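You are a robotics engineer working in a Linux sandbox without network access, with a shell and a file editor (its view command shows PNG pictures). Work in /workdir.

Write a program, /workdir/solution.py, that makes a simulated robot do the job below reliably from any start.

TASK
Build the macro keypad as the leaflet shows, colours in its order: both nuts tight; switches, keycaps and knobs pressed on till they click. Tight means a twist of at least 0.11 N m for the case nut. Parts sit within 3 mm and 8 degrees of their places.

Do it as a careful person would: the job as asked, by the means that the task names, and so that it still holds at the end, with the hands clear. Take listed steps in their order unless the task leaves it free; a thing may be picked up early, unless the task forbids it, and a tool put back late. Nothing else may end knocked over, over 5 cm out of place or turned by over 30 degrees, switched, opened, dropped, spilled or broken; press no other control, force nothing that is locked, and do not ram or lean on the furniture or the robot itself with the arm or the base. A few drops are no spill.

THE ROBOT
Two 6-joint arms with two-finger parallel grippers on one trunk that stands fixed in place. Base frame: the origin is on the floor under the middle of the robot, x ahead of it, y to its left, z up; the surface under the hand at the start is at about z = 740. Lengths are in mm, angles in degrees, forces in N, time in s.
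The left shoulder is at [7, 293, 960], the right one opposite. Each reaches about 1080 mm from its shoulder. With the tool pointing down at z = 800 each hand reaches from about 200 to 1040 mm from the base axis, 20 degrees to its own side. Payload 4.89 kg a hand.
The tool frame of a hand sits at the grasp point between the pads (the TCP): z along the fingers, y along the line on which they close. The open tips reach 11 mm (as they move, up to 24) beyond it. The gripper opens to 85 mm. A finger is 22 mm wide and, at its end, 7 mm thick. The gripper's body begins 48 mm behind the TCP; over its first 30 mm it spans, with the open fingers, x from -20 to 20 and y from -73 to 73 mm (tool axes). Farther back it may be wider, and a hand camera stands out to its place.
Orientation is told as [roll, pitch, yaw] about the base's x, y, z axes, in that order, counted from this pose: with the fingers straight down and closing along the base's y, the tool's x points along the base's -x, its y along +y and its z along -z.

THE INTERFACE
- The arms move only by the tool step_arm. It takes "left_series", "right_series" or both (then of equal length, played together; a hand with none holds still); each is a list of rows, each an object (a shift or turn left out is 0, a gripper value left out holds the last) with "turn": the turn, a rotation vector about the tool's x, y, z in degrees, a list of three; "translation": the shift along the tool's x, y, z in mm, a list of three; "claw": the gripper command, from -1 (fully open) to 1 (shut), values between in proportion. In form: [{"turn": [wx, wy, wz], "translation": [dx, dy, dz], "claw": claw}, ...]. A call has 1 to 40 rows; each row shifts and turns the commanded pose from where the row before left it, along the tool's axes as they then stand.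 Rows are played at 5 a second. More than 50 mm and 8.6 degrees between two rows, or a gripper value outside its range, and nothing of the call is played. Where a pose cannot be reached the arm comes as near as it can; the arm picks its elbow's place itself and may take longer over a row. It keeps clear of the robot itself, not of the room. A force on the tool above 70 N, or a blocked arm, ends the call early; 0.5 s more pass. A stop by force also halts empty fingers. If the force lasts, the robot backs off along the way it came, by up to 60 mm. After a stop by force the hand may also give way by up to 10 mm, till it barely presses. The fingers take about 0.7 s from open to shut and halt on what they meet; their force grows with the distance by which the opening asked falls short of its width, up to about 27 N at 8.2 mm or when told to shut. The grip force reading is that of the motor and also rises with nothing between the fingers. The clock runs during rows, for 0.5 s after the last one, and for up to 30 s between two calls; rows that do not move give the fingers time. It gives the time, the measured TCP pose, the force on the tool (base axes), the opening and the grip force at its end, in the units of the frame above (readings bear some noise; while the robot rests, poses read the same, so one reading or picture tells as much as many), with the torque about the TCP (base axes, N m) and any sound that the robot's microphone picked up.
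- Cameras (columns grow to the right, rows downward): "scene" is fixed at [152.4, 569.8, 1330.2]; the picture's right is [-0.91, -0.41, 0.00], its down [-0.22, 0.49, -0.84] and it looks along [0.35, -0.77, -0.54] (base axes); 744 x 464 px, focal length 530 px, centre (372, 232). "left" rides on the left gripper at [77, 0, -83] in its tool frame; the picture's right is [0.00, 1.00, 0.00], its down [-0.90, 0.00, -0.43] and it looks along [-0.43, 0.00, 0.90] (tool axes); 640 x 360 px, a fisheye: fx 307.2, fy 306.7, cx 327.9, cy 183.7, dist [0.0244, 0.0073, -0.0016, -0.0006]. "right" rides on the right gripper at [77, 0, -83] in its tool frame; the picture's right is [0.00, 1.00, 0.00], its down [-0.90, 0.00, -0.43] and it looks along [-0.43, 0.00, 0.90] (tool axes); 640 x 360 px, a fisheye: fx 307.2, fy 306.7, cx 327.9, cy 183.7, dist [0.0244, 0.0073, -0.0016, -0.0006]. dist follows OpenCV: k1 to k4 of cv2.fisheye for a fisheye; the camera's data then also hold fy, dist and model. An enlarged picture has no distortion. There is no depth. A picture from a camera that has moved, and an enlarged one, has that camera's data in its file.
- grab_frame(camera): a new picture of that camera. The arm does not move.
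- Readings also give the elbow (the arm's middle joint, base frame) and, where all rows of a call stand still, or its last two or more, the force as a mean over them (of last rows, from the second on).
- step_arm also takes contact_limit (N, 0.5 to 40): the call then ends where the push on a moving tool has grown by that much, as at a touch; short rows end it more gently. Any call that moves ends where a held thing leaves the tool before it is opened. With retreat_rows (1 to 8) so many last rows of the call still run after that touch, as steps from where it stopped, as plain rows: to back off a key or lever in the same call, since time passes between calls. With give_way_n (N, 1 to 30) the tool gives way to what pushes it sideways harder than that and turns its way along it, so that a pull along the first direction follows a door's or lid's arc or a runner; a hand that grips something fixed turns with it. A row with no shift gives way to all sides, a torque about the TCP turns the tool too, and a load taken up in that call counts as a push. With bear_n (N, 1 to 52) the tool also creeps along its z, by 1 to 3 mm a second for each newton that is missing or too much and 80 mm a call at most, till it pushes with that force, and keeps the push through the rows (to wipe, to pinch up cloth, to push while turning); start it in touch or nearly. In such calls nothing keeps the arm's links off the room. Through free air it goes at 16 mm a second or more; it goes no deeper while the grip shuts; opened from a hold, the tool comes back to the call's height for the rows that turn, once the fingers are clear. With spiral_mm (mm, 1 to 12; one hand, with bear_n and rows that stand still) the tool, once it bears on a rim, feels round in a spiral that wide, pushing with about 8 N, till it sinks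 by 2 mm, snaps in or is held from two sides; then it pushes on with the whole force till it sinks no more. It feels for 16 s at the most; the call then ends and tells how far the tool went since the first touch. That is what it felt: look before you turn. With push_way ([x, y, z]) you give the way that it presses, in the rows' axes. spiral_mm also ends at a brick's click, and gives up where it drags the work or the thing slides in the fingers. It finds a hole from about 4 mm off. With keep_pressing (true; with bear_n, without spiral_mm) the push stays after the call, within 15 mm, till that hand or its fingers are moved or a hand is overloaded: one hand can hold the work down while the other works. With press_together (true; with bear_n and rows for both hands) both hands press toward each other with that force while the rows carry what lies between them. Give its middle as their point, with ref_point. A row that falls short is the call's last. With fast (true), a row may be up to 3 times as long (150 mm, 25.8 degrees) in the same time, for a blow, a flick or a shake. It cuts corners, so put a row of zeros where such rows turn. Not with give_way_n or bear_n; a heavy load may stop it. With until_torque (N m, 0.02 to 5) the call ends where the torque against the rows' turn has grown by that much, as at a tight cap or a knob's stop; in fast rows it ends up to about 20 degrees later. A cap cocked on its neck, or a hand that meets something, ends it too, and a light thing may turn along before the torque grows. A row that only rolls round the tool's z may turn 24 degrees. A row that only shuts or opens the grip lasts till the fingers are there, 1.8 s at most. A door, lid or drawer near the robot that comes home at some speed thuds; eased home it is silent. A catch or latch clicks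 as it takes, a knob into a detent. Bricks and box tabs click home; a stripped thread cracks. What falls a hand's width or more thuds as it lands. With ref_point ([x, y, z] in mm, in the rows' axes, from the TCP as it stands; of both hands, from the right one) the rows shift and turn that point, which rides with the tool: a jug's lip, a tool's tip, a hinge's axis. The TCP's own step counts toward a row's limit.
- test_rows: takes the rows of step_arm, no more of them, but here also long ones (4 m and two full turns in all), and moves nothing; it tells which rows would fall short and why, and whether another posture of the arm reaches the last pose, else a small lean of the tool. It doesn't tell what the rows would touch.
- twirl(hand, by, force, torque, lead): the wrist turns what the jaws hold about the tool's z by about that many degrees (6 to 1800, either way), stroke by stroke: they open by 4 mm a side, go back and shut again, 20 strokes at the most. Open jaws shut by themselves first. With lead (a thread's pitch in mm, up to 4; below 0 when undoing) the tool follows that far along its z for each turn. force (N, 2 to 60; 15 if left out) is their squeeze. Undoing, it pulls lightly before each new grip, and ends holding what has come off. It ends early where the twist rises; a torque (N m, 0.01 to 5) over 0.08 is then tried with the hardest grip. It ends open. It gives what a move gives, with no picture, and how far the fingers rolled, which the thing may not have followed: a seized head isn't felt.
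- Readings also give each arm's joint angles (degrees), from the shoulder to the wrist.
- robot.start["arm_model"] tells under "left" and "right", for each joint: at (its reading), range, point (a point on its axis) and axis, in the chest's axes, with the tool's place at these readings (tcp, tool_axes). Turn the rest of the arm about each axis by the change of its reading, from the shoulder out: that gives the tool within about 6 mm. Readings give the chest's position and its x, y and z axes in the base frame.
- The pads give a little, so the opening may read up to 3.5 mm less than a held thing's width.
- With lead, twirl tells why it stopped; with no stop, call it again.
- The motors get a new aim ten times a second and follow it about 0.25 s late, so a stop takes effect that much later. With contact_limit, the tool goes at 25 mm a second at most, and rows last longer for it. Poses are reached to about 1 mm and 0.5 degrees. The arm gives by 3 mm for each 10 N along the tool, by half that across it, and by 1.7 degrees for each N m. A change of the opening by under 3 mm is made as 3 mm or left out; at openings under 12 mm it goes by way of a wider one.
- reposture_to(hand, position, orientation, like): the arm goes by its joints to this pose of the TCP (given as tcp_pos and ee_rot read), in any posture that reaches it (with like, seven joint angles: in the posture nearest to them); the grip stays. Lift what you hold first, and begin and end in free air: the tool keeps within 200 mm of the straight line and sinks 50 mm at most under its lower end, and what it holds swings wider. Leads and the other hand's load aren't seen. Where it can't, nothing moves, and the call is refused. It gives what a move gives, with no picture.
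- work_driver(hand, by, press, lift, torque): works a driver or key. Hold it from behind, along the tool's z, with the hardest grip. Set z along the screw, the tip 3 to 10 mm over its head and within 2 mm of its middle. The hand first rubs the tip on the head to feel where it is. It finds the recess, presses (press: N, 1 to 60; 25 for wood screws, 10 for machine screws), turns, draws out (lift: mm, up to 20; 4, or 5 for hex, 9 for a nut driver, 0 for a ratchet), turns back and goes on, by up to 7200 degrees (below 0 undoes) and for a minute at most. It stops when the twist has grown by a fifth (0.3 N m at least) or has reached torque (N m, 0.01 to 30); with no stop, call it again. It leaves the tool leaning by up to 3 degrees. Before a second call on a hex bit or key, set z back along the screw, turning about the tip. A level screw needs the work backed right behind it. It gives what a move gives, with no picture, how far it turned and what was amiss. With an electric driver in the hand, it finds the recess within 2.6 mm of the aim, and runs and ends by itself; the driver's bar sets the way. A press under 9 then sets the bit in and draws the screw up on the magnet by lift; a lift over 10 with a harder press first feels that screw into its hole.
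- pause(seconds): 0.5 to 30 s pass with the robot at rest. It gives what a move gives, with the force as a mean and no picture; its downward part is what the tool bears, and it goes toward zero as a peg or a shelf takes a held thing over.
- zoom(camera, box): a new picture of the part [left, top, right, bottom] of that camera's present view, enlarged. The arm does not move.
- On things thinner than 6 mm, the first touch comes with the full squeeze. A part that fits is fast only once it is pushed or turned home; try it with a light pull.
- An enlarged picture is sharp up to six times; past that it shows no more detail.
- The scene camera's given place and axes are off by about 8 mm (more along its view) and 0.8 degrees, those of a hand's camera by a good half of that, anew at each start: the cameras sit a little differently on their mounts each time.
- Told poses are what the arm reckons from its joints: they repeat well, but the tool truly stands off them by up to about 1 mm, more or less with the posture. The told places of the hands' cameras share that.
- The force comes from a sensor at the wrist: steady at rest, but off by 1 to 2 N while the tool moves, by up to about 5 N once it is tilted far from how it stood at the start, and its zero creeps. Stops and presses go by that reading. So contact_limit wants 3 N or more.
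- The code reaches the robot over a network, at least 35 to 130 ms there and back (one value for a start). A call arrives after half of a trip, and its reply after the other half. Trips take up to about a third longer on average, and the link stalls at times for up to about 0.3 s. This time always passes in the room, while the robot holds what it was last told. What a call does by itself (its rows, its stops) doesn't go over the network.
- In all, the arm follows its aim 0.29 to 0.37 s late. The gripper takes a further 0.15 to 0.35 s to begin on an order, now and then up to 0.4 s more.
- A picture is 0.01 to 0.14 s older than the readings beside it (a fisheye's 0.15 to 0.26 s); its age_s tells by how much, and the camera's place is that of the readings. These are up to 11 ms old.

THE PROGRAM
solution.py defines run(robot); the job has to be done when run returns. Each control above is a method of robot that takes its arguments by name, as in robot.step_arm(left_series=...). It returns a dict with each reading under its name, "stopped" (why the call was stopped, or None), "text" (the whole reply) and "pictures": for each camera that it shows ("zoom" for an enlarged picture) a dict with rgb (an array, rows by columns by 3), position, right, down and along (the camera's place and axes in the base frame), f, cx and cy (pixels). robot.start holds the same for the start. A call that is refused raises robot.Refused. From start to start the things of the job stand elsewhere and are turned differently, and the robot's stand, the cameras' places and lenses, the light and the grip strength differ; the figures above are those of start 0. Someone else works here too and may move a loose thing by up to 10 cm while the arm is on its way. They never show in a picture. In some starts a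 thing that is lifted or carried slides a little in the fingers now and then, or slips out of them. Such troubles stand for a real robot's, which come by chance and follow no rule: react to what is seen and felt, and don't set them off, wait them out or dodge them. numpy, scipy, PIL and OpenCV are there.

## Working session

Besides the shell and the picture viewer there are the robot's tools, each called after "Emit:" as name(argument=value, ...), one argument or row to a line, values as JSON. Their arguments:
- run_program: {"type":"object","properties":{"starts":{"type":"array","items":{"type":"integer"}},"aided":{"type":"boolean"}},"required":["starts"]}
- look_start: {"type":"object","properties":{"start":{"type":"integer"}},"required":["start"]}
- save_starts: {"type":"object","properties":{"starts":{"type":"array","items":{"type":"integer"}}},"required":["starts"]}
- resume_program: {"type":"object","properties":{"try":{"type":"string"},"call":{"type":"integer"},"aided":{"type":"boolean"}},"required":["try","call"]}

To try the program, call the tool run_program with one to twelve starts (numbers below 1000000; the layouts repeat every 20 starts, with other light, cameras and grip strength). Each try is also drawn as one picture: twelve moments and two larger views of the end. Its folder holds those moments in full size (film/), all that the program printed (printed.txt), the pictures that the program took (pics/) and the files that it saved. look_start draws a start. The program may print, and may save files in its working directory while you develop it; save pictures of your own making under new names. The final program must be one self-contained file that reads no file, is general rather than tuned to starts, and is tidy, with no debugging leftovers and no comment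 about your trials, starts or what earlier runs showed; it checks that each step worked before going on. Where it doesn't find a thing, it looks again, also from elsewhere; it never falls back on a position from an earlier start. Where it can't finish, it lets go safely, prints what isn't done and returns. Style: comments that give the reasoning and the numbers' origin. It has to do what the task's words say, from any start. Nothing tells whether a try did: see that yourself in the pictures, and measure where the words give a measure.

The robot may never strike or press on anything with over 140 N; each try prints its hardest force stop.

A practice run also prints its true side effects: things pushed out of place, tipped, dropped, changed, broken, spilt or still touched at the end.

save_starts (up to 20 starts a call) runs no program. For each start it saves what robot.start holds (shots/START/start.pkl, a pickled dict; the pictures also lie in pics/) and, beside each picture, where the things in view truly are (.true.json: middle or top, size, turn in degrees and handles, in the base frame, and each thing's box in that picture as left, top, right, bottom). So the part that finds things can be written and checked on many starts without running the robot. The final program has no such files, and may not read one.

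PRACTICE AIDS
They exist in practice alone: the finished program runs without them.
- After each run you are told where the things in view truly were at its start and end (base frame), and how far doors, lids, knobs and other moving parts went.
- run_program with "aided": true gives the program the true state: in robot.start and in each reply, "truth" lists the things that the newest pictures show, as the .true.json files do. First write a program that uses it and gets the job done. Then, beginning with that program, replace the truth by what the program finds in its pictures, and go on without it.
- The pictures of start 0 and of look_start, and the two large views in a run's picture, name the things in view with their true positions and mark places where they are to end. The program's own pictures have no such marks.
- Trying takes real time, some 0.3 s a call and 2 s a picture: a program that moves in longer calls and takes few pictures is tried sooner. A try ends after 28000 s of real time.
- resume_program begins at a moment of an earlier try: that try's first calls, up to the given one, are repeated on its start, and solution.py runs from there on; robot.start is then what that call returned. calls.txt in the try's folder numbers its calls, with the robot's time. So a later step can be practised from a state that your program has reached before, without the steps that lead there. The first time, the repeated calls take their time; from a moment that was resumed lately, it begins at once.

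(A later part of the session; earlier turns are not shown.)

View /tmp/m.png

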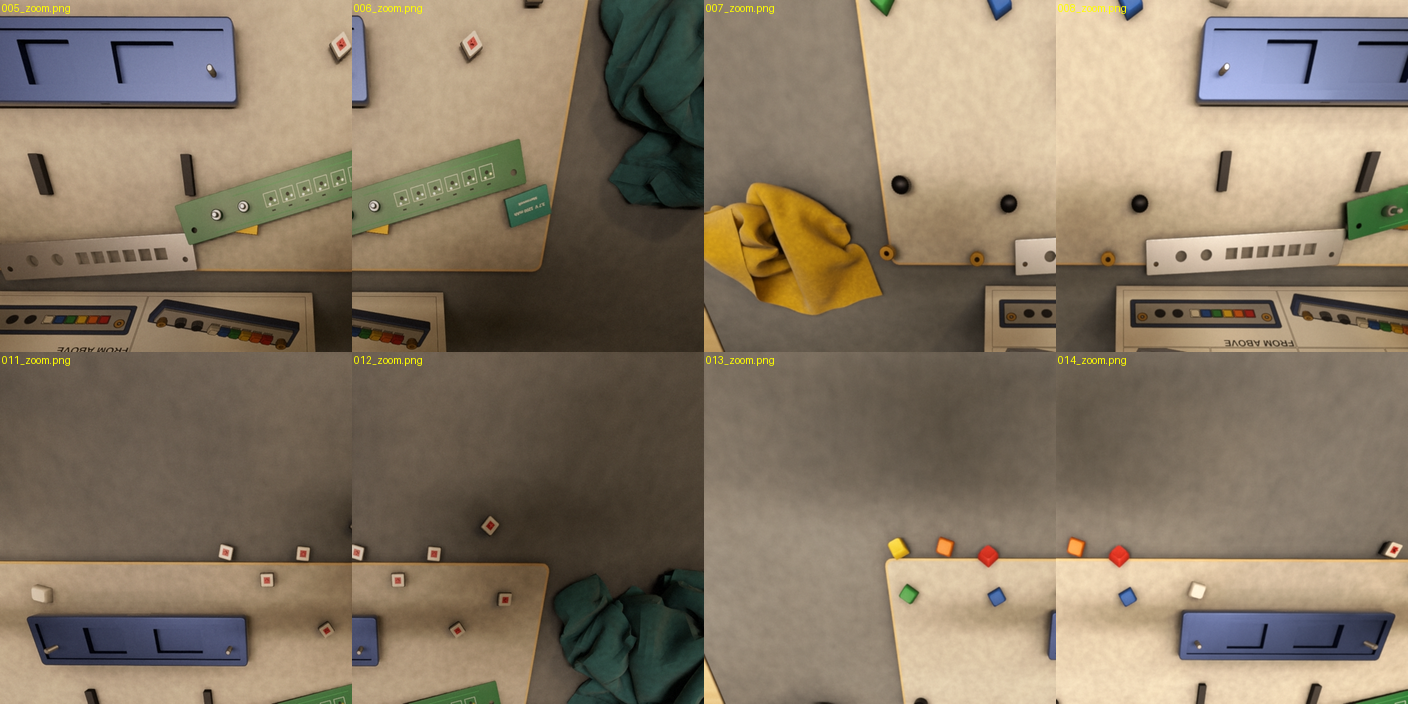

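Emit:
run_program(
  starts=[0,1,2,3,4,5,6,7,8,9],
)

```text
start 0: the program ran to its end; ended at 14 s after 22 calls; force stops 0; side effects: none; picture: runs/009_start0/film.png
truly, at the start (base frame, mm): brass weight middle [665.0, 50.0, 753.0], turned -179.0 degrees; battery pack middle [626.0, 184.0, 753.0], turned 60.0 degrees; circuit board middle [643.0, -76.0, 769.0], turned 83.0 degrees; switch plate middle [715.0, -122.0, 752.0], turned -83.0 degrees; case nut middle [668.0, -278.0, 756.0], turned 48.0 degrees; case nut middle [663.0, -326.0, 756.0], turned 76.0 degrees; keypad switch middle [360.0, -16.0, 749.0], turned 30.0 degrees; keypad switch middle [536.0, 211.0, 757.0], turned -81.0 degrees; keypad switch middle [362.0, 59.0, 749.0], turned 17.0 degrees; keypad switch middle [453.0, 93.0, 749.0], turned -82.0 degrees; keypad switch middle [483.0, 226.0, 757.0], turned 97.0 degrees; keypad switch middle [498.0, 47.0, 757.0], turned -9.0 degrees; red blank keycap middle [580.0, -354.0, 754.0], turned 129.0 degrees; orange blank keycap middle [512.0, -398.0, 754.0], turned -159.0 degrees; yellow blank keycap middle [456.0, -268.0, 750.0], turned -127.0 degrees; green blank keycap middle [471.0, -212.0, 754.0], turned -137.0 degrees
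truly, at the end (base frame, mm): brass weight middle [665.0, 50.0, 753.0], turned -179.0 degrees; battery pack middle [626.0, 184.0, 753.0], turned 60.0 degrees; circuit board middle [643.0, -76.0, 769.0], turned 83.0 degrees; switch plate middle [715.0, -122.0, 752.0], turned -83.0 degrees; case nut middle [668.0, -278.0, 756.0], turned 48.0 degrees; case nut middle [663.0, -326.0, 756.0], turned 76.0 degrees; keypad switch middle [360.0, -16.0, 749.0], turned 30.0 degrees; keypad switch middle [536.0, 211.0, 757.0], turned -81.0 degrees; keypad switch middle [362.0, 59.0, 749.0], turned 17.0 degrees; keypad switch middle [453.0, 93.0, 749.0], turned -82.0 degrees; keypad switch middle [483.0, 226.0, 757.0], turned 97.0 degrees; keypad switch middle [498.0, 47.0, 757.0], turned -9.0 degrees; red blank keycap middle [580.0, -354.0, 754.0], turned 129.0 degrees; orange blank keycap middle [512.0, -398.0, 754.0], turned -159.0 degrees; yellow blank keycap middle [456.0, -268.0, 750.0], turned -127.0 degrees; green blank keycap middle [471.0, -212.0, 754.0], turned -137.0 degrees

start 1: the program ran to its end; ended at 12 s after 22 calls; force stops 0; side effects: none; picture: runs/009_start1/film.png
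truly, at the start (base frame, mm): brass weight middle [646.0, 117.0, 753.0], turned -56.0 degrees; battery pack middle [697.0, 309.0, 753.0], turned -45.0 degrees; circuit board middle [676.0, 210.0, 769.0], turned 96.0 degrees; switch plate middle [729.0, 3.0, 752.0], turned -90.0 degrees; case nut middle [647.0, -15.0, 756.0], turned 172.0 degrees; case nut middle [744.0, -232.0, 756.0], turned 95.0 degrees; keypad switch middle [582.0, 231.0, 757.0], turned -11.0 degrees; keypad switch middle [577.0, 276.0, 757.0], turned -101.0 degrees; keypad switch middle [481.0, 235.0, 757.0], turned -109.0 degrees; keypad switch middle [547.0, 189.0, 757.0], turned 118.0 degrees; keypad switch middle [421.0, 228.0, 749.0], turned -112.0 degrees; keypad switch middle [493.0, 288.0, 757.0], turned 14.0 degrees; red blank keycap middle [531.0, -191.0, 754.0], turned 148.0 degrees; orange blank keycap middle [509.0, -241.0, 754.0], turned 89.0 degrees; yellow blank keycap middle [557.0, -149.0, 754.0], turned -72.0 degrees; green blank keycap middle [462.0, -133.0, 751.0], turned -58.0 degrees
truly, at the end (base frame, mm): brass weight middle [646.0, 117.0, 753.0], turned -56.0 degrees; battery pack middle [697.0, 309.0, 753.0], turned -45.0 degrees; circuit board middle [676.0, 210.0, 769.0], turned 96.0 degrees; switch plate middle [729.0, 3.0, 752.0], turned -90.0 degrees; case nut middle [647.0, -15.0, 756.0], turned 172.0 degrees; case nut middle [744.0, -232.0, 756.0], turned 95.0 degrees; keypad switch middle [582.0, 231.0, 757.0], turned -11.0 degrees; keypad switch middle [577.0, 276.0, 757.0], turned -101.0 degrees; keypad switch middle [481.0, 235.0, 757.0], turned -109.0 degrees; keypad switch middle [547.0, 189.0, 757.0], turned 118.0 degrees; keypad switch middle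 [421.0, 228.0, 749.0], turned -112.0 degrees; keypad switch middle [493.0, 288.0, 757.0], turned 14.0 degrees; red blank keycap middle [531.0, -191.0, 754.0], turned 148.0 degrees; orange blank keycap middle [509.0, -241.0, 754.0], turned 89.0 degrees; yellow blank keycap middle [557.0, -149.0, 754.0], turned -72.0 degrees; green blank keycap middle [462.0, -133.0, 751.0], turned -58.0 degrees

start 2: the program ran to its end; ended at 14 s after 22 calls; force stops 0; side effects: none; picture: runs/009_start2/film.png
truly, at the start (base frame, mm): brass weight middle [655.0, 101.0, 753.0], turned 74.0 degrees; battery pack middle [678.0, 197.0, 753.0], turned 86.0 degrees; circuit board middle [631.0, -110.0, 769.0], turned -88.0 degrees; switch plate middle [729.0, -97.0, 752.0], turned -90.0 degrees; case nut middle [634.0, -270.0, 756.0], turned 33.0 degrees; case nut middle [826.0, -380.0, 748.0], turned 176.0 degrees; keypad switch middle [383.0, -9.0, 749.0], turned 138.0 degrees; keypad switch middle [552.0, 222.0, 757.0], turned -93.0 degrees; keypad switch middle [475.0, 118.0, 757.0], turned 109.0 degrees; keypad switch middle [510.0, 89.0, 757.0], turned 100.0 degrees; keypad switch middle [428.0, 68.0, 749.0], turned -120.0 degrees; keypad switch middle [379.0, 155.0, 749.0], turned 135.0 degrees; red blank keycap middle [477.0, -179.0, 754.0], turned 79.0 degrees; orange blank keycap middle [482.0, -265.0, 754.0], turned -55.0 degrees; yellow blank keycap middle [495.0, -223.0, 754.0], turned -58.0 degrees; green blank keycap middle [461.0, -383.0, 750.0], turned 91.0 degrees
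truly, at the end (base frame, mm): brass weight middle [655.0, 101.0, 753.0], turned 74.0 degrees; battery pack middle [678.0, 197.0, 753.0], turned 86.0 degrees; circuit board middle [631.0, -110.0, 769.0], turned -88.0 degrees; switch plate middle [729.0, -97.0, 752.0], turned -90.0 degrees; case nut middle [634.0, -270.0, 756.0], turned 33.0 degrees; case nut middle [826.0, -380.0, 748.0], turned 176.0 degrees; keypad switch middle [383.0, -9.0, 749.0], turned 138.0 degrees; keypad switch middle [552.0, 222.0, 757.0], turned -93.0 degrees; keypad switch middle [475.0, 118.0, 757.0], turned 109.0 degrees; keypad switch middle [510.0, 89.0, 757.0], turned 100.0 degrees; keypad switch middle [428.0, 68.0, 749.0], turned -120.0 degrees; keypad switch middle [379.0, 155.0, 749.0], turned 135.0 degrees; red blank keycap middle [477.0, -179.0, 754.0], turned 79.0 degrees; orange blank keycap middle [482.0, -265.0, 754.0], turned -55.0 degrees; yellow blank keycap middle [495.0, -223.0, 754.0], turned -58.0 degrees; green blank keycap middle [461.0, -383.0, 750.0], turned 91.0 degrees

start 3: the program ran to its end; ended at 13 s after 22 calls; force stops 0; side effects: none; picture: runs/009_start3/film.png
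truly, at the start (base frame, mm): brass weight middle [785.0, -10.0, 753.0], turned 176.0 degrees; battery pack middle [870.0, 227.0, 753.0], turned -111.0 degrees; circuit board middle [801.0, -47.0, 769.0], turned -90.0 degrees; switch plate middle [879.0, -47.0, 752.0], turned -90.0 degrees; case nut middle [874.0, -201.0, 756.0], turned -33.0 degrees; case nut middle [880.0, -363.0, 756.0], turned -99.0 degrees; keypad switch middle [711.0, 267.0, 757.0], turned 130.0 degrees; keypad switch middle [681.0, 117.0, 757.0], turned -10.0 degrees; keypad switch middle [715.0, 117.0, 757.0], turned 141.0 degrees; keypad switch middle [625.0, 244.0, 757.0], turned -26.0 degrees; keypad switch middle [585.0, 124.0, 749.0], turned 51.0 degrees; keypad switch middle [625.0, 175.0, 757.0], turned 151.0 degrees; red blank keycap middle [619.0, -109.0, 754.0], turned -23.0 degrees; orange blank keycap middle [466.0, -267.0, 746.0], turned -131.0 degrees; yellow blank keycap middle [651.0, -175.0, 754.0], turned 130.0 degrees; green blank keycap middle [625.0, -343.0, 754.0], turned -127.0 degrees
truly, at the end (base frame, mm): brass weight middle [785.0, -10.0, 753.0], turned 176.0 degrees; battery pack middle [870.0, 227.0, 753.0], turned -111.0 degrees; circuit board middle [801.0, -47.0, 769.0], turned -90.0 degrees; switch plate middle [879.0, -47.0, 752.0], turned -90.0 degrees; case nut middle [874.0, -201.0, 756.0], turned -33.0 degrees; case nut middle [880.0, -363.0, 756.0], turned -99.0 degrees; keypad switch middle [711.0, 267.0, 757.0], turned 130.0 degrees; keypad switch middle [681.0, 117.0, 757.0], turned -10.0 degrees; keypad switch middle [715.0, 117.0, 757.0], turned 141.0 degrees; keypad switch middle [625.0, 244.0, 757.0], turned -26.0 degrees; keypad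 switch middle [585.0, 124.0, 749.0], turned 51.0 degrees; keypad switch middle [625.0, 175.0, 757.0], turned 151.0 degrees; red blank keycap middle [619.0, -109.0, 754.0], turned -23.0 degrees; orange blank keycap middle [466.0, -267.0, 746.0], turned -131.0 degrees; yellow blank keycap middle [651.0, -175.0, 754.0], turned 130.0 degrees; green blank keycap middle [625.0, -343.0, 754.0], turned -127.0 degrees

start 4: the program ran to its end; ended at 14 s after 22 calls; force stops 0; side effects: none; picture: runs/009_start4/film.png
truly, at the start (base frame, mm): brass weight middle [655.0, 229.0, 753.0], turned 68.0 degrees; battery pack middle [782.0, 349.0, 753.0], turned 61.0 degrees; circuit board middle [753.0, 71.0, 766.0], turned -82.0 degrees; switch plate middle [779.0, 53.0, 752.0], turned -90.0 degrees; case nut middle [691.0, -8.0, 756.0], turned 24.0 degrees; case nut middle [770.0, -303.0, 749.0], turned -4.0 degrees; keypad switch middle [616.0, 285.0, 757.0], turned -122.0 degrees; keypad switch middle [496.0, 199.0, 748.0], turned -4.0 degrees; keypad switch middle [384.0, 154.0, 749.0], turned -134.0 degrees; keypad switch middle [470.0, 217.0, 749.0], turned -142.0 degrees; keypad switch middle [524.0, 221.0, 757.0], turned 18.0 degrees; keypad switch middle [581.0, 331.0, 757.0], turned 165.0 degrees; red blank keycap middle [441.0, -221.0, 746.0], turned -23.0 degrees; orange blank keycap middle [614.0, -101.0, 754.0], turned 176.0 degrees; yellow blank keycap middle [602.0, -203.0, 754.0], turned 148.0 degrees; green blank keycap middle [510.0, -148.0, 750.0], turned 11.0 degrees
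truly, at the end (base frame, mm): brass weight middle [655.0, 229.0, 753.0], turned 68.0 degrees; battery pack middle [782.0, 349.0, 753.0], turned 61.0 degrees; circuit board middle [753.0, 71.0, 766.0], turned -82.0 degrees; switch plate middle [779.0, 53.0, 752.0], turned -90.0 degrees; case nut middle [691.0, -8.0, 756.0], turned 24.0 degrees; case nut middle [770.0, -303.0, 749.0], turned -4.0 degrees; keypad switch middle [616.0, 285.0, 757.0], turned -122.0 degrees; keypad switch middle [496.0, 199.0, 748.0], turned -4.0 degrees; keypad switch middle [384.0, 154.0, 749.0], turned -134.0 degrees; keypad switch middle [470.0, 217.0, 749.0], turned -142.0 degrees; keypad switch middle [524.0, 221.0, 757.0], turned 18.0 degrees; keypad switch middle [581.0, 331.0, 757.0], turned 165.0 degrees; red blank keycap middle [441.0, -221.0, 746.0], turned -23.0 degrees; orange blank keycap middle [614.0, -101.0, 754.0], turned 176.0 degrees; yellow blank keycap middle [602.0, -203.0, 754.0], turned 148.0 degrees; green blank keycap middle [510.0, -148.0, 750.0], turned 11.0 degrees

start 5: the program ran to its end; ended at 13 s after 22 calls; force stops 0; side effects: none; picture: runs/009_start5/film.png
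truly, at the start (base frame, mm): brass weight middle [764.0, 277.0, 753.0], turned -154.0 degrees; battery pack middle [760.0, 393.0, 750.0], turned 91.0 degrees; circuit board middle [735.0, 164.0, 768.0], turned -83.0 degrees; switch plate middle [780.0, 81.0, 752.0], turned -86.0 degrees; case nut middle [675.0, -131.0, 756.0], turned 152.0 degrees; case nut middle [724.0, -256.0, 756.0], turned 85.0 degrees; keypad switch middle [536.0, 379.0, 757.0], turned -7.0 degrees; keypad switch middle [621.0, 231.0, 757.0], turned 174.0 degrees; keypad switch middle [611.0, 332.0, 757.0], turned -120.0 degrees; keypad switch middle [491.0, 325.0, 749.0], turned 50.0 degrees; keypad switch middle [425.0, 171.0, 749.0], turned 29.0 degrees; keypad switch middle [499.0, 148.0, 748.0], turned -152.0 degrees; red blank keycap middle [596.0, -229.0, 754.0], turned 169.0 degrees; orange blank keycap middle [536.0, -211.0, 754.0], turned 4.0 degrees; yellow blank keycap middle [626.0, -147.0, 754.0], turned -103.0 degrees; green blank keycap middle [507.0, -261.0, 746.0], turned -85.0 degrees
truly, at the end (base frame, mm): brass weight middle [764.0, 277.0, 753.0], turned -154.0 degrees; battery pack middle [760.0, 393.0, 750.0], turned 91.0 degrees; circuit board middle [735.0, 164.0, 768.0], turned -83.0 degrees; switch plate middle [780.0, 81.0, 752.0], turned -86.0 degrees; case nut middle [675.0, -131.0, 756.0], turned 152.0 degrees; case nut middle [724.0, -256.0, 756.0], turned 85.0 degrees; keypad switch middle [536.0, 379.0, 757.0], turned -7.0 degrees; keypad switch middle [621.0, 231.0, 757.0], turned 174.0 degrees; keypad switch middle [611.0, 332.0, 757.0], turned -120.0 degrees; keypad switch middle [491.0, 325.0, 749.0], turned 50.0 degrees; keypad switch middle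 [425.0, 171.0, 749.0], turned 29.0 degrees; keypad switch middle [499.0, 148.0, 748.0], turned -152.0 degrees; red blank keycap middle [596.0, -229.0, 754.0], turned 169.0 degrees; orange blank keycap middle [536.0, -211.0, 754.0], turned 4.0 degrees; yellow blank keycap middle [626.0, -147.0, 754.0], turned -103.0 degrees; green blank keycap middle [507.0, -261.0, 746.0], turned -85.0 degrees

start 6: the program ran to its end; ended at 12 s after 22 calls; force stops 0; side effects: none; picture: runs/009_start6/film.png
truly, at the start (base frame, mm): brass weight middle [648.0, -28.0, 753.0], turned 155.0 degrees; battery pack middle [678.0, 187.0, 753.0], turned -175.0 degrees; circuit board middle [666.0, 114.0, 769.0], turned -107.0 degrees; switch plate middle [729.0, -47.0, 752.0], turned -90.0 degrees; case nut middle [715.0, -269.0, 756.0], turned 116.0 degrees; case nut middle [769.0, -302.0, 748.0], turned -18.0 degrees; keypad switch middle [557.0, 110.0, 757.0], turned -149.0 degrees; keypad switch middle [448.0, 255.0, 749.0], turned 154.0 degrees; keypad switch middle [547.0, 262.0, 757.0], turned 128.0 degrees; keypad switch middle [386.0, 36.0, 749.0], turned -68.0 degrees; keypad switch middle [490.0, 205.0, 757.0], turned -93.0 degrees; keypad switch middle [578.0, 243.0, 757.0], turned -92.0 degrees; red blank keycap middle [334.0, -170.0, 746.0], turned -5.0 degrees; orange blank keycap middle [397.0, -296.0, 746.0], turned 79.0 degrees; yellow blank keycap middle [570.0, -297.0, 754.0], turned -105.0 degrees; green blank keycap middle [457.0, -242.0, 750.0], turned -50.0 degrees
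truly, at the end (base frame, mm): brass weight middle [648.0, -28.0, 753.0], turned 155.0 degrees; battery pack middle [678.0, 187.0, 753.0], turned -175.0 degrees; circuit board middle [666.0, 114.0, 769.0], turned -107.0 degrees; switch plate middle [729.0, -47.0, 752.0], turned -90.0 degrees; case nut middle [715.0, -269.0, 756.0], turned 116.0 degrees; case nut middle [769.0, -302.0, 748.0], turned -18.0 degrees; keypad switch middle [557.0, 110.0, 757.0], turned -149.0 degrees; keypad switch middle [448.0, 255.0, 749.0], turned 154.0 degrees; keypad switch middle [547.0, 262.0, 757.0], turned 128.0 degrees; keypad switch middle [386.0, 36.0, 749.0], turned -68.0 degrees; keypad switch middle [490.0, 205.0, 757.0], turned -93.0 degrees; keypad switch middle [578.0, 243.0, 757.0], turned -92.0 degrees; red blank keycap middle [334.0, -170.0, 746.0], turned -5.0 degrees; orange blank keycap middle [397.0, -296.0, 746.0], turned 79.0 degrees; yellow blank keycap middle [570.0, -297.0, 754.0], turned -105.0 degrees; green blank keycap middle [457.0, -242.0, 750.0], turned -50.0 degrees

start 7: the program ran to its end; ended at 13 s after 22 calls; force stops 0; side effects: none; picture: runs/009_start7/film.png
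truly, at the start (base frame, mm): brass weight middle [769.0, 61.0, 753.0], turned 109.0 degrees; battery pack middle [692.0, 350.0, 753.0], turned -25.0 degrees; circuit board middle [798.0, 85.0, 768.0], turned -92.0 degrees; switch plate middle [829.0, 53.0, 752.0], turned -90.0 degrees; case nut middle [723.0, -170.0, 756.0], turned 178.0 degrees; case nut middle [926.0, -207.0, 748.0], turned 152.0 degrees; keypad switch middle [529.0, 178.0, 749.0], turned 143.0 degrees; keypad switch middle [604.0, 373.0, 757.0], turned 106.0 degrees; keypad switch middle [666.0, 207.0, 757.0], turned -48.0 degrees; keypad switch middle [551.0, 219.0, 748.0], turned -92.0 degrees; keypad switch middle [578.0, 175.0, 757.0], turned -46.0 degrees; keypad switch middle [446.0, 278.0, 749.0], turned -32.0 degrees; red blank keycap middle [663.0, -221.0, 754.0], turned 20.0 degrees; orange blank keycap middle [578.0, -36.0, 754.0], turned -112.0 degrees; yellow blank keycap middle [671.0, -257.0, 754.0], turned -17.0 degrees; green blank keycap middle [592.0, -132.0, 754.0], turned -40.0 degrees
truly, at the end (base frame, mm): brass weight middle [769.0, 61.0, 753.0], turned 109.0 degrees; battery pack middle [692.0, 350.0, 753.0], turned -25.0 degrees; circuit board middle [798.0, 85.0, 768.0], turned -92.0 degrees; switch plate middle [829.0, 53.0, 752.0], turned -90.0 degrees; case nut middle [723.0, -170.0, 756.0], turned 178.0 degrees; case nut middle [926.0, -207.0, 748.0], turned 152.0 degrees; keypad switch middle [529.0, 178.0, 749.0], turned 143.0 degrees; keypad switch middle [604.0, 373.0, 757.0], turned 106.0 degrees; keypad switch middle [666.0, 207.0, 757.0], turned -48.0 degrees; keypad switch middle [551.0, 219.0, 748.0], turned -92.0 degrees; keypad switch middle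 [578.0, 175.0, 757.0], turned -46.0 degrees; keypad switch middle [446.0, 278.0, 749.0], turned -32.0 degrees; red blank keycap middle [663.0, -221.0, 754.0], turned 20.0 degrees; orange blank keycap middle [578.0, -36.0, 754.0], turned -112.0 degrees; yellow blank keycap middle [671.0, -257.0, 754.0], turned -17.0 degrees; green blank keycap middle [592.0, -132.0, 754.0], turned -40.0 degrees

start 8: the program ran to its end; ended at 13 s after 22 calls; force stops 0; side effects: none; picture: runs/009_start8/film.png
truly, at the start (base frame, mm): brass weight middle [710.0, -30.0, 753.0], turned -14.0 degrees; battery pack middle [793.0, 257.0, 753.0], turned 46.0 degrees; circuit board middle [790.0, 40.0, 767.0], turned 91.0 degrees; switch plate middle [779.0, 3.0, 752.0], turned -90.0 degrees; case nut middle [724.0, -168.0, 756.0], turned -146.0 degrees; case nut middle [734.0, -263.0, 756.0], turned 154.0 degrees; keypad switch middle [484.0, 156.0, 748.0], turned -68.0 degrees; keypad switch middle [408.0, 210.0, 749.0], turned -89.0 degrees; keypad switch middle [574.0, 216.0, 757.0], turned -71.0 degrees; keypad switch middle [552.0, 138.0, 757.0], turned -40.0 degrees; keypad switch middle [547.0, 95.0, 757.0], turned -153.0 degrees; keypad switch middle [464.0, 187.0, 749.0], turned 146.0 degrees; red blank keycap middle [384.0, -137.0, 746.0], turned 167.0 degrees; orange blank keycap middle [623.0, -301.0, 754.0], turned -83.0 degrees; yellow blank keycap middle [453.0, -327.0, 746.0], turned 89.0 degrees; green blank keycap middle [529.0, -221.0, 754.0], turned -149.0 degrees
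truly, at the end (base frame, mm): brass weight middle [710.0, -30.0, 753.0], turned -14.0 degrees; battery pack middle [793.0, 257.0, 753.0], turned 46.0 degrees; circuit board middle [790.0, 40.0, 767.0], turned 91.0 degrees; switch plate middle [779.0, 3.0, 752.0], turned -90.0 degrees; case nut middle [724.0, -168.0, 756.0], turned -146.0 degrees; case nut middle [734.0, -263.0, 756.0], turned 154.0 degrees; keypad switch middle [484.0, 156.0, 748.0], turned -68.0 degrees; keypad switch middle [408.0, 210.0, 749.0], turned -89.0 degrees; keypad switch middle [574.0, 216.0, 757.0], turned -71.0 degrees; keypad switch middle [552.0, 138.0, 757.0], turned -40.0 degrees; keypad switch middle [547.0, 95.0, 757.0], turned -153.0 degrees; keypad switch middle [464.0, 187.0, 749.0], turned 146.0 degrees; red blank keycap middle [384.0, -137.0, 746.0], turned 167.0 degrees; orange blank keycap middle [623.0, -301.0, 754.0], turned -83.0 degrees; yellow blank keycap middle [453.0, -327.0, 746.0], turned 89.0 degrees; green blank keycap middle [529.0, -221.0, 754.0], turned -149.0 degrees

start 9: the program ran to its end; ended at 13 s after 22 calls; force stops 0; side effects: none; picture: runs/009_start9/film.png
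truly, at the start (base frame, mm): brass weight middle [735.0, -119.0, 753.0], turned 113.0 degrees; battery pack middle [846.0, 101.0, 753.0], turned 71.0 degrees; circuit board middle [793.0, 15.0, 769.0], turned 77.0 degrees; switch plate middle [829.0, -147.0, 752.0], turned -90.0 degrees; case nut middle [753.0, -318.0, 756.0], turned 4.0 degrees; case nut middle [821.0, -447.0, 756.0], turned -46.0 degrees; keypad switch middle [480.0, -32.0, 749.0], turned -9.0 degrees; keypad switch middle [615.0, 180.0, 757.0], turned 2.0 degrees; keypad switch middle [576.0, 174.0, 757.0], turned -128.0 degrees; keypad switch middle [554.0, 62.0, 749.0], turned 175.0 degrees; keypad switch middle [685.0, 176.0, 757.0], turned -41.0 degrees; keypad switch middle [577.0, -58.0, 757.0], turned -73.0 degrees; red blank keycap middle [648.0, -392.0, 754.0], turned -22.0 degrees; orange blank keycap middle [559.0, -206.0, 750.0], turned 92.0 degrees; yellow blank keycap middle [572.0, -445.0, 754.0], turned 143.0 degrees; green blank keycap middle [540.0, -357.0, 746.0], turned 176.0 degrees
truly, at the end (base frame, mm): brass weight middle [735.0, -119.0, 753.0], turned 113.0 degrees; battery pack middle [846.0, 101.0, 753.0], turned 71.0 degrees; circuit board middle [793.0, 15.0, 769.0], turned 77.0 degrees; switch plate middle [829.0, -147.0, 752.0], turned -90.0 degrees; case nut middle [753.0, -318.0, 756.0], turned 4.0 degrees; case nut middle [821.0, -447.0, 756.0], turned -46.0 degrees; keypad switch middle [480.0, -32.0, 749.0], turned -9.0 degrees; keypad switch middle [615.0, 180.0, 757.0], turned 2.0 degrees; keypad switch middle [576.0, 174.0, 757.0], turned -128.0 degrees; keypad switch middle [554.0, 62.0, 749.0], turned 175.0 degrees; keypad switch middle [685.0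, 176.0, 757.0], turned -41.0 degrees; keypad switch middle [577.0, -58.0, 757.0], turned -73.0 degrees; red blank keycap middle [648.0, -392.0, 754.0], turned -22.0 degrees; orange blank keycap middle [559.0, -206.0, 750.0], turned 92.0 degrees; yellow blank keycap middle [572.0, -445.0, 754.0], turned 143.0 degrees; green blank keycap middle [540.0, -357.0, 746.0], turned 176.0 degrees
```

Emit:
run_program(
  starts=[10,11,12,13,14,15,16,18,19],
)

```text
start 10: the program ran to its end; ended at 14 s after 22 calls; force stops 0; side effects: none; picture: runs/010_start10/film.png
truly, at the start (base frame, mm): brass weight middle [748.0, 228.0, 753.0], turned -85.0 degrees; battery pack middle [834.0, 327.0, 753.0], turned -31.0 degrees; circuit board middle [793.0, 54.0, 768.0], turned -72.0 degrees; switch plate middle [836.0, 86.0, 752.0], turned 97.0 degrees; case nut middle [781.0, -138.0, 756.0], turned 87.0 degrees; case nut middle [765.0, -235.0, 756.0], turned 143.0 degrees; keypad switch middle [599.0, 91.0, 757.0], turned -41.0 degrees; keypad switch middle [495.0, 325.0, 749.0], turned -51.0 degrees; keypad switch middle [599.0, 205.0, 757.0], turned 53.0 degrees; keypad switch middle [540.0, 185.0, 749.0], turned 125.0 degrees; keypad switch middle [646.0, 206.0, 757.0], turned -81.0 degrees; keypad switch middle [667.0, 169.0, 757.0], turned 89.0 degrees; red blank keycap middle [553.0, -177.0, 746.0], turned 78.0 degrees; orange blank keycap middle [668.0, -266.0, 754.0], turned 164.0 degrees; yellow blank keycap middle [555.0, -218.0, 746.0], turned 44.0 degrees; green blank keycap middle [477.0, -197.0, 746.0], turned 114.0 degrees
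truly, at the end (base frame, mm): brass weight middle [748.0, 228.0, 753.0], turned -85.0 degrees; battery pack middle [834.0, 327.0, 753.0], turned -31.0 degrees; circuit board middle [793.0, 54.0, 768.0], turned -72.0 degrees; switch plate middle [836.0, 86.0, 752.0], turned 97.0 degrees; case nut middle [781.0, -138.0, 756.0], turned 87.0 degrees; case nut middle [765.0, -235.0, 756.0], turned 143.0 degrees; keypad switch middle [599.0, 91.0, 757.0], turned -41.0 degrees; keypad switch middle [495.0, 325.0, 749.0], turned -51.0 degrees; keypad switch middle [599.0, 205.0, 757.0], turned 53.0 degrees; keypad switch middle [540.0, 185.0, 749.0], turned 125.0 degrees; keypad switch middle [646.0, 206.0, 757.0], turned -81.0 degrees; keypad switch middle [667.0, 169.0, 757.0], turned 89.0 degrees; red blank keycap middle [553.0, -177.0, 746.0], turned 78.0 degrees; orange blank keycap middle [668.0, -266.0, 754.0], turned 164.0 degrees; yellow blank keycap middle [555.0, -218.0, 746.0], turned 44.0 degrees; green blank keycap middle [477.0, -197.0, 746.0], turned 114.0 degrees

start 11: the program ran to its end; ended at 14 s after 22 calls; force stops 0; side effects: none; picture: runs/010_start11/film.png
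truly, at the start (base frame, mm): brass weight middle [804.0, 191.0, 753.0], turned -9.0 degrees; battery pack middle [784.0, 320.0, 753.0], turned 180.0 degrees; circuit board middle [848.0, 192.0, 767.0], turned -96.0 degrees; switch plate middle [879.0, 3.0, 752.0], turned -90.0 degrees; case nut middle [822.0, -158.0, 756.0], turned -80.0 degrees; case nut middle [771.0, -319.0, 756.0], turned -101.0 degrees; keypad switch middle [622.0, 119.0, 757.0], turned -99.0 degrees; keypad switch middle [635.0, 300.0, 757.0], turned 137.0 degrees; keypad switch middle [694.0, 199.0, 757.0], turned 28.0 degrees; keypad switch middle [535.0, 114.0, 749.0], turned 51.0 degrees; keypad switch middle [565.0, 180.0, 749.0], turned -75.0 degrees; keypad switch middle [690.0, 251.0, 757.0], turned 29.0 degrees; red blank keycap middle [465.0, -89.0, 746.0], turned 18.0 degrees; orange blank keycap middle [658.0, -239.0, 754.0], turned -93.0 degrees; yellow blank keycap middle [585.0, -203.0, 746.0], turned -169.0 degrees; green blank keycap middle [641.0, -188.0, 754.0], turned 89.0 degrees
truly, at the end (base frame, mm): brass weight middle [804.0, 191.0, 753.0], turned -9.0 degrees; battery pack middle [784.0, 320.0, 753.0], turned 180.0 degrees; circuit board middle [848.0, 192.0, 767.0], turned -96.0 degrees; switch plate middle [879.0, 3.0, 752.0], turned -90.0 degrees; case nut middle [822.0, -158.0, 756.0], turned -80.0 degrees; case nut middle [771.0, -319.0, 756.0], turned -101.0 degrees; keypad switch middle [622.0, 119.0, 757.0], turned -99.0 degrees; keypad switch middle [635.0, 300.0, 757.0], turned 137.0 degrees; keypad switch middle [694.0, 199.0, 757.0], turned 28.0 degrees; keypad switch middle [535.0, 114.0, 749.0], turned 51.0 degrees; keypad switch middle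 [565.0, 180.0, 749.0], turned -75.0 degrees; keypad switch middle [690.0, 251.0, 757.0], turned 29.0 degrees; red blank keycap middle [465.0, -89.0, 746.0], turned 18.0 degrees; orange blank keycap middle [658.0, -239.0, 754.0], turned -93.0 degrees; yellow blank keycap middle [585.0, -203.0, 746.0], turned -169.0 degrees; green blank keycap middle [641.0, -188.0, 754.0], turned 89.0 degrees

start 12: the program ran to its end; ended at 12 s after 22 calls; force stops 0; side effects: none; picture: runs/010_start12/film.png
truly, at the start (base frame, mm): brass weight middle [804.0, 152.0, 753.0], turned -49.0 degrees; battery pack middle [785.0, 239.0, 753.0], turned 142.0 degrees; circuit board middle [841.0, 3.0, 768.0], turned -89.0 degrees; switch plate middle [879.0, -47.0, 752.0], turned -90.0 degrees; case nut middle [760.0, -230.0, 756.0], turned -100.0 degrees; case nut middle [967.0, -326.0, 748.0], turned 143.0 degrees; keypad switch middle [644.0, 50.0, 757.0], turned 44.0 degrees; keypad switch middle [480.0, 133.0, 749.0], turned 61.0 degrees; keypad switch middle [638.0, 129.0, 757.0], turned -31.0 degrees; keypad switch middle [629.0, 207.0, 757.0], turned -4.0 degrees; keypad switch middle [603.0, 241.0, 748.0], turned 1.0 degrees; keypad switch middle [542.0, 86.0, 749.0], turned 49.0 degrees; red blank keycap middle [647.0, -323.0, 754.0], turned -156.0 degrees; orange blank keycap middle [711.0, -232.0, 754.0], turned 32.0 degrees; yellow blank keycap middle [514.0, -374.0, 746.0], turned -85.0 degrees; green blank keycap middle [707.0, -334.0, 754.0], turned 112.0 degrees
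truly, at the end (base frame, mm): brass weight middle [804.0, 152.0, 753.0], turned -49.0 degrees; battery pack middle [785.0, 239.0, 753.0], turned 142.0 degrees; circuit board middle [841.0, 3.0, 768.0], turned -89.0 degrees; switch plate middle [879.0, -47.0, 752.0], turned -90.0 degrees; case nut middle [760.0, -230.0, 756.0], turned -100.0 degrees; case nut middle [967.0, -326.0, 748.0], turned 143.0 degrees; keypad switch middle [644.0, 50.0, 757.0], turned 44.0 degrees; keypad switch middle [480.0, 133.0, 749.0], turned 61.0 degrees; keypad switch middle [638.0, 129.0, 757.0], turned -31.0 degrees; keypad switch middle [629.0, 207.0, 757.0], turned -4.0 degrees; keypad switch middle [603.0, 241.0, 748.0], turned 1.0 degrees; keypad switch middle [542.0, 86.0, 749.0], turned 49.0 degrees; red blank keycap middle [647.0, -323.0, 754.0], turned -156.0 degrees; orange blank keycap middle [711.0, -232.0, 754.0], turned 32.0 degrees; yellow blank keycap middle [514.0, -374.0, 746.0], turned -85.0 degrees; green blank keycap middle [707.0, -334.0, 754.0], turned 112.0 degrees

start 13: the program ran to its end; ended at 12 s after 22 calls; force stops 0; side effects: none; picture: runs/010_start13/film.png
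truly, at the start (base frame, mm): brass weight middle [667.0, 151.0, 753.0], turned -114.0 degrees; battery pack middle [713.0, 339.0, 751.0], turned -177.0 degrees; circuit board middle [672.0, -3.0, 768.0], turned -74.0 degrees; switch plate middle [729.0, 3.0, 752.0], turned -90.0 degrees; case nut middle [751.0, -153.0, 756.0], turned -131.0 degrees; case nut middle [678.0, -366.0, 748.0], turned -44.0 degrees; keypad switch middle [453.0, 155.0, 749.0], turned -89.0 degrees; keypad switch middle [580.0, 327.0, 757.0], turned -13.0 degrees; keypad switch middle [446.0, 197.0, 748.0], turned 148.0 degrees; keypad switch middle [488.0, 297.0, 757.0], turned 76.0 degrees; keypad switch middle [504.0, 184.0, 757.0], turned 32.0 degrees; keypad switch middle [337.0, 188.0, 749.0], turned 108.0 degrees; red blank keycap middle [395.0, -187.0, 746.0], turned -9.0 degrees; orange blank keycap middle [405.0, -237.0, 746.0], turned -18.0 degrees; yellow blank keycap middle [578.0, -287.0, 754.0], turned -82.0 degrees; green blank keycap middle [483.0, -295.0, 754.0], turned -65.0 degrees
truly, at the end (base frame, mm): brass weight middle [667.0, 151.0, 753.0], turned -114.0 degrees; battery pack middle [713.0, 339.0, 751.0], turned -177.0 degrees; circuit board middle [672.0, -3.0, 768.0], turned -74.0 degrees; switch plate middle [729.0, 3.0, 752.0], turned -90.0 degrees; case nut middle [751.0, -153.0, 756.0], turned -131.0 degrees; case nut middle [678.0, -366.0, 748.0], turned -44.0 degrees; keypad switch middle [453.0, 155.0, 749.0], turned -89.0 degrees; keypad switch middle [580.0, 327.0, 757.0], turned -13.0 degrees; keypad switch middle [446.0, 197.0, 748.0], turned 148.0 degrees; keypad switch middle [488.0, 297.0, 757.0], turned 76.0 degrees; keypad switch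 middle [504.0, 184.0, 757.0], turned 32.0 degrees; keypad switch middle [337.0, 188.0, 749.0], turned 108.0 degrees; red blank keycap middle [395.0, -187.0, 746.0], turned -9.0 degrees; orange blank keycap middle [405.0, -237.0, 746.0], turned -18.0 degrees; yellow blank keycap middle [578.0, -287.0, 754.0], turned -82.0 degrees; green blank keycap middle [483.0, -295.0, 754.0], turned -65.0 degrees

start 14: the program ran to its end; ended at 12 s after 22 calls; force stops 0; side effects: none; picture: runs/010_start14/film.png
truly, at the start (base frame, mm): brass weight middle [714.0, 84.0, 753.0], turned -140.0 degrees; battery pack middle [775.0, 228.0, 753.0], turned -48.0 degrees; circuit board middle [754.0, -102.0, 768.0], turned -71.0 degrees; switch plate middle [779.0, -97.0, 752.0], turned -90.0 degrees; case nut middle [711.0, -276.0, 756.0], turned 99.0 degrees; case nut middle [876.0, -357.0, 748.0], turned 10.0 degrees; keypad switch middle [421.0, 230.0, 749.0], turned 160.0 degrees; keypad switch middle [393.0, 113.0, 749.0], turned 131.0 degrees; keypad switch middle [601.0, 76.0, 757.0], turned -178.0 degrees; keypad switch middle [532.0, 113.0, 757.0], turned 50.0 degrees; keypad switch middle [505.0, 29.0, 748.0], turned 95.0 degrees; keypad switch middle [529.0, 195.0, 757.0], turned -127.0 degrees; red blank keycap middle [476.0, -287.0, 746.0], turned -21.0 degrees; orange blank keycap middle [504.0, -385.0, 746.0], turned -102.0 degrees; yellow blank keycap middle [378.0, -412.0, 746.0], turned -4.0 degrees; green blank keycap middle [533.0, -289.0, 754.0], turned 64.0 degrees
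truly, at the end (base frame, mm): brass weight middle [714.0, 84.0, 753.0], turned -140.0 degrees; battery pack middle [775.0, 228.0, 753.0], turned -48.0 degrees; circuit board middle [754.0, -102.0, 768.0], turned -71.0 degrees; switch plate middle [779.0, -97.0, 752.0], turned -90.0 degrees; case nut middle [711.0, -276.0, 756.0], turned 99.0 degrees; case nut middle [876.0, -357.0, 748.0], turned 10.0 degrees; keypad switch middle [421.0, 230.0, 749.0], turned 160.0 degrees; keypad switch middle [393.0, 113.0, 749.0], turned 131.0 degrees; keypad switch middle [601.0, 76.0, 757.0], turned -178.0 degrees; keypad switch middle [532.0, 113.0, 757.0], turned 50.0 degrees; keypad switch middle [505.0, 29.0, 748.0], turned 95.0 degrees; keypad switch middle [529.0, 195.0, 757.0], turned -127.0 degrees; red blank keycap middle [476.0, -287.0, 746.0], turned -21.0 degrees; orange blank keycap middle [504.0, -385.0, 746.0], turned -102.0 degrees; yellow blank keycap middle [378.0, -412.0, 746.0], turned -4.0 degrees; green blank keycap middle [533.0, -289.0, 754.0], turned 64.0 degrees

start 15: the program ran to its end; ended at 13 s after 22 calls; force stops 0; side effects: none; picture: runs/010_start15/film.png
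truly, at the start (base frame, mm): brass weight middle [638.0, 208.0, 753.0], turned 92.0 degrees; battery pack middle [749.0, 288.0, 753.0], turned 40.0 degrees; circuit board middle [653.0, 99.0, 769.0], turned 90.0 degrees; switch plate middle [725.0, -27.0, 752.0], turned -103.0 degrees; case nut middle [635.0, -149.0, 756.0], turned 67.0 degrees; case nut middle [667.0, -233.0, 756.0], turned -97.0 degrees; keypad switch middle [458.0, 283.0, 749.0], turned -180.0 degrees; keypad switch middle [562.0, 156.0, 757.0], turned 66.0 degrees; keypad switch middle [429.0, 172.0, 749.0], turned 179.0 degrees; keypad switch middle [484.0, 249.0, 757.0], turned 73.0 degrees; keypad switch middle [527.0, 161.0, 757.0], turned -173.0 degrees; keypad switch middle [503.0, 116.0, 757.0], turned 57.0 degrees; red blank keycap middle [515.0, -276.0, 754.0], turned 78.0 degrees; orange blank keycap middle [408.0, -184.0, 746.0], turned -161.0 degrees; yellow blank keycap middle [459.0, -238.0, 750.0], turned 78.0 degrees; green blank keycap middle [499.0, -82.0, 754.0], turned 177.0 degrees
truly, at the end (base frame, mm): brass weight middle [638.0, 208.0, 753.0], turned 92.0 degrees; battery pack middle [749.0, 288.0, 753.0], turned 40.0 degrees; circuit board middle [653.0, 99.0, 769.0], turned 90.0 degrees; switch plate middle [725.0, -27.0, 752.0], turned -103.0 degrees; case nut middle [635.0, -149.0, 756.0], turned 67.0 degrees; case nut middle [667.0, -233.0, 756.0], turned -97.0 degrees; keypad switch middle [458.0, 283.0, 749.0], turned -180.0 degrees; keypad switch middle [562.0, 156.0, 757.0], turned 66.0 degrees; keypad switch middle [429.0, 172.0, 749.0], turned 179.0 degrees; keypad switch middle [484.0, 249.0, 757.0], turned 73.0 degrees; keypad switch middle [527.0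, 161.0, 757.0], turned -173.0 degrees; keypad switch middle [503.0, 116.0, 757.0], turned 57.0 degrees; red blank keycap middle [515.0, -276.0, 754.0], turned 78.0 degrees; orange blank keycap middle [408.0, -184.0, 746.0], turned -161.0 degrees; yellow blank keycap middle [459.0, -238.0, 750.0], turned 78.0 degrees; green blank keycap middle [499.0, -82.0, 754.0], turned 177.0 degrees

start 16: the program ran to its end; ended at 13 s after 22 calls; force stops 0; side effects: none; picture: runs/010_start16/film.png
truly, at the start (base frame, mm): brass weight middle [795.0, 21.0, 753.0], turned 179.0 degrees; circuit board middle [801.0, 65.0, 769.0], turned -90.0 degrees; switch plate middle [879.0, -147.0, 752.0], turned -90.0 degrees; case nut middle [929.0, -291.0, 749.0], turned -91.0 degrees; case nut middle [885.0, -412.0, 756.0], turned -114.0 degrees; keypad switch middle [630.0, 109.0, 757.0], turned 49.0 degrees; keypad switch middle [548.0, -64.0, 749.0], turned 141.0 degrees; keypad switch middle [516.0, -14.0, 749.0], turned 28.0 degrees; keypad switch middle [639.0, -54.0, 757.0], turned -52.0 degrees; keypad switch middle [478.0, 22.0, 749.0], turned -172.0 degrees; keypad switch middle [589.0, 187.0, 749.0], turned -166.0 degrees; red blank keycap middle [597.0, -363.0, 746.0], turned -115.0 degrees; orange blank keycap middle [737.0, -382.0, 754.0], turned -27.0 degrees; yellow blank keycap middle [590.0, -416.0, 746.0], turned 84.0 degrees; green blank keycap middle [660.0, -445.0, 754.0], turned 155.0 degrees; blue blank keycap middle [697.0, -356.0, 754.0], turned 128.0 degrees
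truly, at the end (base frame, mm): brass weight middle [795.0, 21.0, 753.0], turned 179.0 degrees; circuit board middle [801.0, 65.0, 769.0], turned -90.0 degrees; switch plate middle [879.0, -147.0, 752.0], turned -90.0 degrees; case nut middle [929.0, -291.0, 749.0], turned -91.0 degrees; case nut middle [885.0, -412.0, 756.0], turned -114.0 degrees; keypad switch middle [630.0, 109.0, 757.0], turned 49.0 degrees; keypad switch middle [548.0, -64.0, 749.0], turned 141.0 degrees; keypad switch middle [516.0, -14.0, 749.0], turned 28.0 degrees; keypad switch middle [639.0, -54.0, 757.0], turned -52.0 degrees; keypad switch middle [478.0, 22.0, 749.0], turned -172.0 degrees; keypad switch middle [589.0, 187.0, 749.0], turned -166.0 degrees; red blank keycap middle [597.0, -363.0, 746.0], turned -115.0 degrees; orange blank keycap middle [737.0, -382.0, 754.0], turned -27.0 degrees; yellow blank keycap middle [590.0, -416.0, 746.0], turned 84.0 degrees; green blank keycap middle [660.0, -445.0, 754.0], turned 155.0 degrees; blue blank keycap middle [697.0, -356.0, 754.0], turned 128.0 degrees

start 18: the program ran to its end; ended at 13 s after 22 calls; force stops 0; side effects: none; picture: runs/010_start18/film.png
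truly, at the start (base frame, mm): brass weight middle [862.0, 90.0, 753.0], turned -35.0 degrees; battery pack middle [820.0, 214.0, 753.0], turned -174.0 degrees; circuit board middle [859.0, 42.0, 769.0], turned 68.0 degrees; switch plate middle [879.0, -97.0, 752.0], turned -90.0 degrees; case nut middle [761.0, -229.0, 757.0], turned 167.0 degrees; case nut middle [793.0, -441.0, 748.0], turned -164.0 degrees; keypad switch middle [503.0, 15.0, 749.0], turned -74.0 degrees; keypad switch middle [672.0, 229.0, 757.0], turned 88.0 degrees; keypad switch middle [728.0, 140.0, 757.0], turned -138.0 degrees; keypad switch middle [712.0, 59.0, 757.0], turned 15.0 degrees; keypad switch middle [555.0, 108.0, 749.0], turned -97.0 degrees; keypad switch middle [649.0, -12.0, 757.0], turned -35.0 degrees; red blank keycap middle [646.0, -398.0, 754.0], turned -81.0 degrees; orange blank keycap middle [550.0, -398.0, 746.0], turned 95.0 degrees; yellow blank keycap middle [653.0, -228.0, 754.0], turned 80.0 degrees; green blank keycap middle [560.0, -327.0, 746.0], turned -175.0 degrees
truly, at the end (base frame, mm): brass weight middle [862.0, 90.0, 753.0], turned -35.0 degrees; battery pack middle [820.0, 214.0, 753.0], turned -174.0 degrees; circuit board middle [859.0, 42.0, 769.0], turned 68.0 degrees; switch plate middle [879.0, -97.0, 752.0], turned -90.0 degrees; case nut middle [761.0, -229.0, 757.0], turned 167.0 degrees; case nut middle [793.0, -441.0, 748.0], turned -164.0 degrees; keypad switch middle [503.0, 15.0, 749.0], turned -74.0 degrees; keypad switch middle [672.0, 229.0, 757.0], turned 88.0 degrees; keypad switch middle [728.0, 140.0, 757.0], turned -138.0 degrees; keypad switch middle [712.0, 59.0, 757.0], turned 15.0 degrees; keypad switch middle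 [555.0, 108.0, 749.0], turned -97.0 degrees; keypad switch middle [649.0, -12.0, 757.0], turned -35.0 degrees; red blank keycap middle [646.0, -398.0, 754.0], turned -81.0 degrees; orange blank keycap middle [550.0, -398.0, 746.0], turned 95.0 degrees; yellow blank keycap middle [653.0, -228.0, 754.0], turned 80.0 degrees; green blank keycap middle [560.0, -327.0, 746.0], turned -175.0 degrees

start 19: the program ran to its end; ended at 12 s after 22 calls; force stops 0; side effects: none; picture: runs/010_start19/film.png
truly, at the start (base frame, mm): brass weight middle [644.0, 15.0, 753.0], turned 175.0 degrees; battery pack middle [675.0, 303.0, 753.0], turned -31.0 degrees; circuit board middle [651.0, 53.0, 769.0], turned -90.0 degrees; switch plate middle [729.0, 53.0, 752.0], turned -90.0 degrees; case nut middle [732.0, -149.0, 756.0], turned 131.0 degrees; case nut middle [831.0, -224.0, 748.0], turned -171.0 degrees; keypad switch middle [477.0, 284.0, 757.0], turned 106.0 degrees; keypad switch middle [470.0, 199.0, 757.0], turned 146.0 degrees; keypad switch middle [346.0, 164.0, 749.0], turned 8.0 degrees; keypad switch middle [575.0, 211.0, 757.0], turned 75.0 degrees; keypad switch middle [478.0, 353.0, 757.0], turned 163.0 degrees; keypad switch middle [516.0, 262.0, 757.0], turned -93.0 degrees; red blank keycap middle [479.0, -218.0, 754.0], turned -56.0 degrees; orange blank keycap middle [483.0, -61.0, 754.0], turned -100.0 degrees; yellow blank keycap middle [561.0, -255.0, 754.0], turned 143.0 degrees; green blank keycap middle [569.0, -152.0, 754.0], turned 33.0 degrees
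truly, at the end (base frame, mm): brass weight middle [644.0, 15.0, 753.0], turned 175.0 degrees; battery pack middle [675.0, 303.0, 753.0], turned -31.0 degrees; circuit board middle [651.0, 53.0, 769.0], turned -90.0 degrees; switch plate middle [729.0, 53.0, 752.0], turned -90.0 degrees; case nut middle [732.0, -149.0, 756.0], turned 131.0 degrees; case nut middle [831.0, -224.0, 748.0], turned -171.0 degrees; keypad switch middle [477.0, 284.0, 757.0], turned 106.0 degrees; keypad switch middle [470.0, 199.0, 757.0], turned 146.0 degrees; keypad switch middle [346.0, 164.0, 749.0], turned 8.0 degrees; keypad switch middle [575.0, 211.0, 757.0], turned 75.0 degrees; keypad switch middle [478.0, 353.0, 757.0], turned 163.0 degrees; keypad switch middle [516.0, 262.0, 757.0], turned -93.0 degrees; red blank keycap middle [479.0, -218.0, 754.0], turned -56.0 degrees; orange blank keycap middle [483.0, -61.0, 754.0], turned -100.0 degrees; yellow blank keycap middle [561.0, -255.0, 754.0], turned 143.0 degrees; green blank keycap middle [569.0, -152.0, 754.0], turned 33.0 degrees
```

```bash
cd /workdir && mkdir -p data && for s in $(seq 0 19); do d=$(ls -d runs/0{08,09,10}_start$s 2>/dev/null | tail -1); mkdir -p data/sv$s; i=0; for f in $d/pics/*zoom.png; do cp $f data/sv$s/$(printf %02d $i).png; cp ${f%.png}.json data/sv$s/$(printf %02d $i).json; i=$((i+1)); done; cp $d/w.txt data/sv$s/; done; ls data/sv3
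df -h /workdir | tail -1
```

```text
00.json
00.png
01.json
01.png
02.json
02.png
03.json
03.png
04.json
04.png
05.json
05.png
06.json
06.png
07.json
07.png
08.json
08.png
09.json
09.png
10.json
10.png
11.json
11.png
12.json
12.png
13.json
13.png
14.json
14.png
15.json
15.png
w.txt
/dev/vda        252G  2.0G   80G   3% /
```

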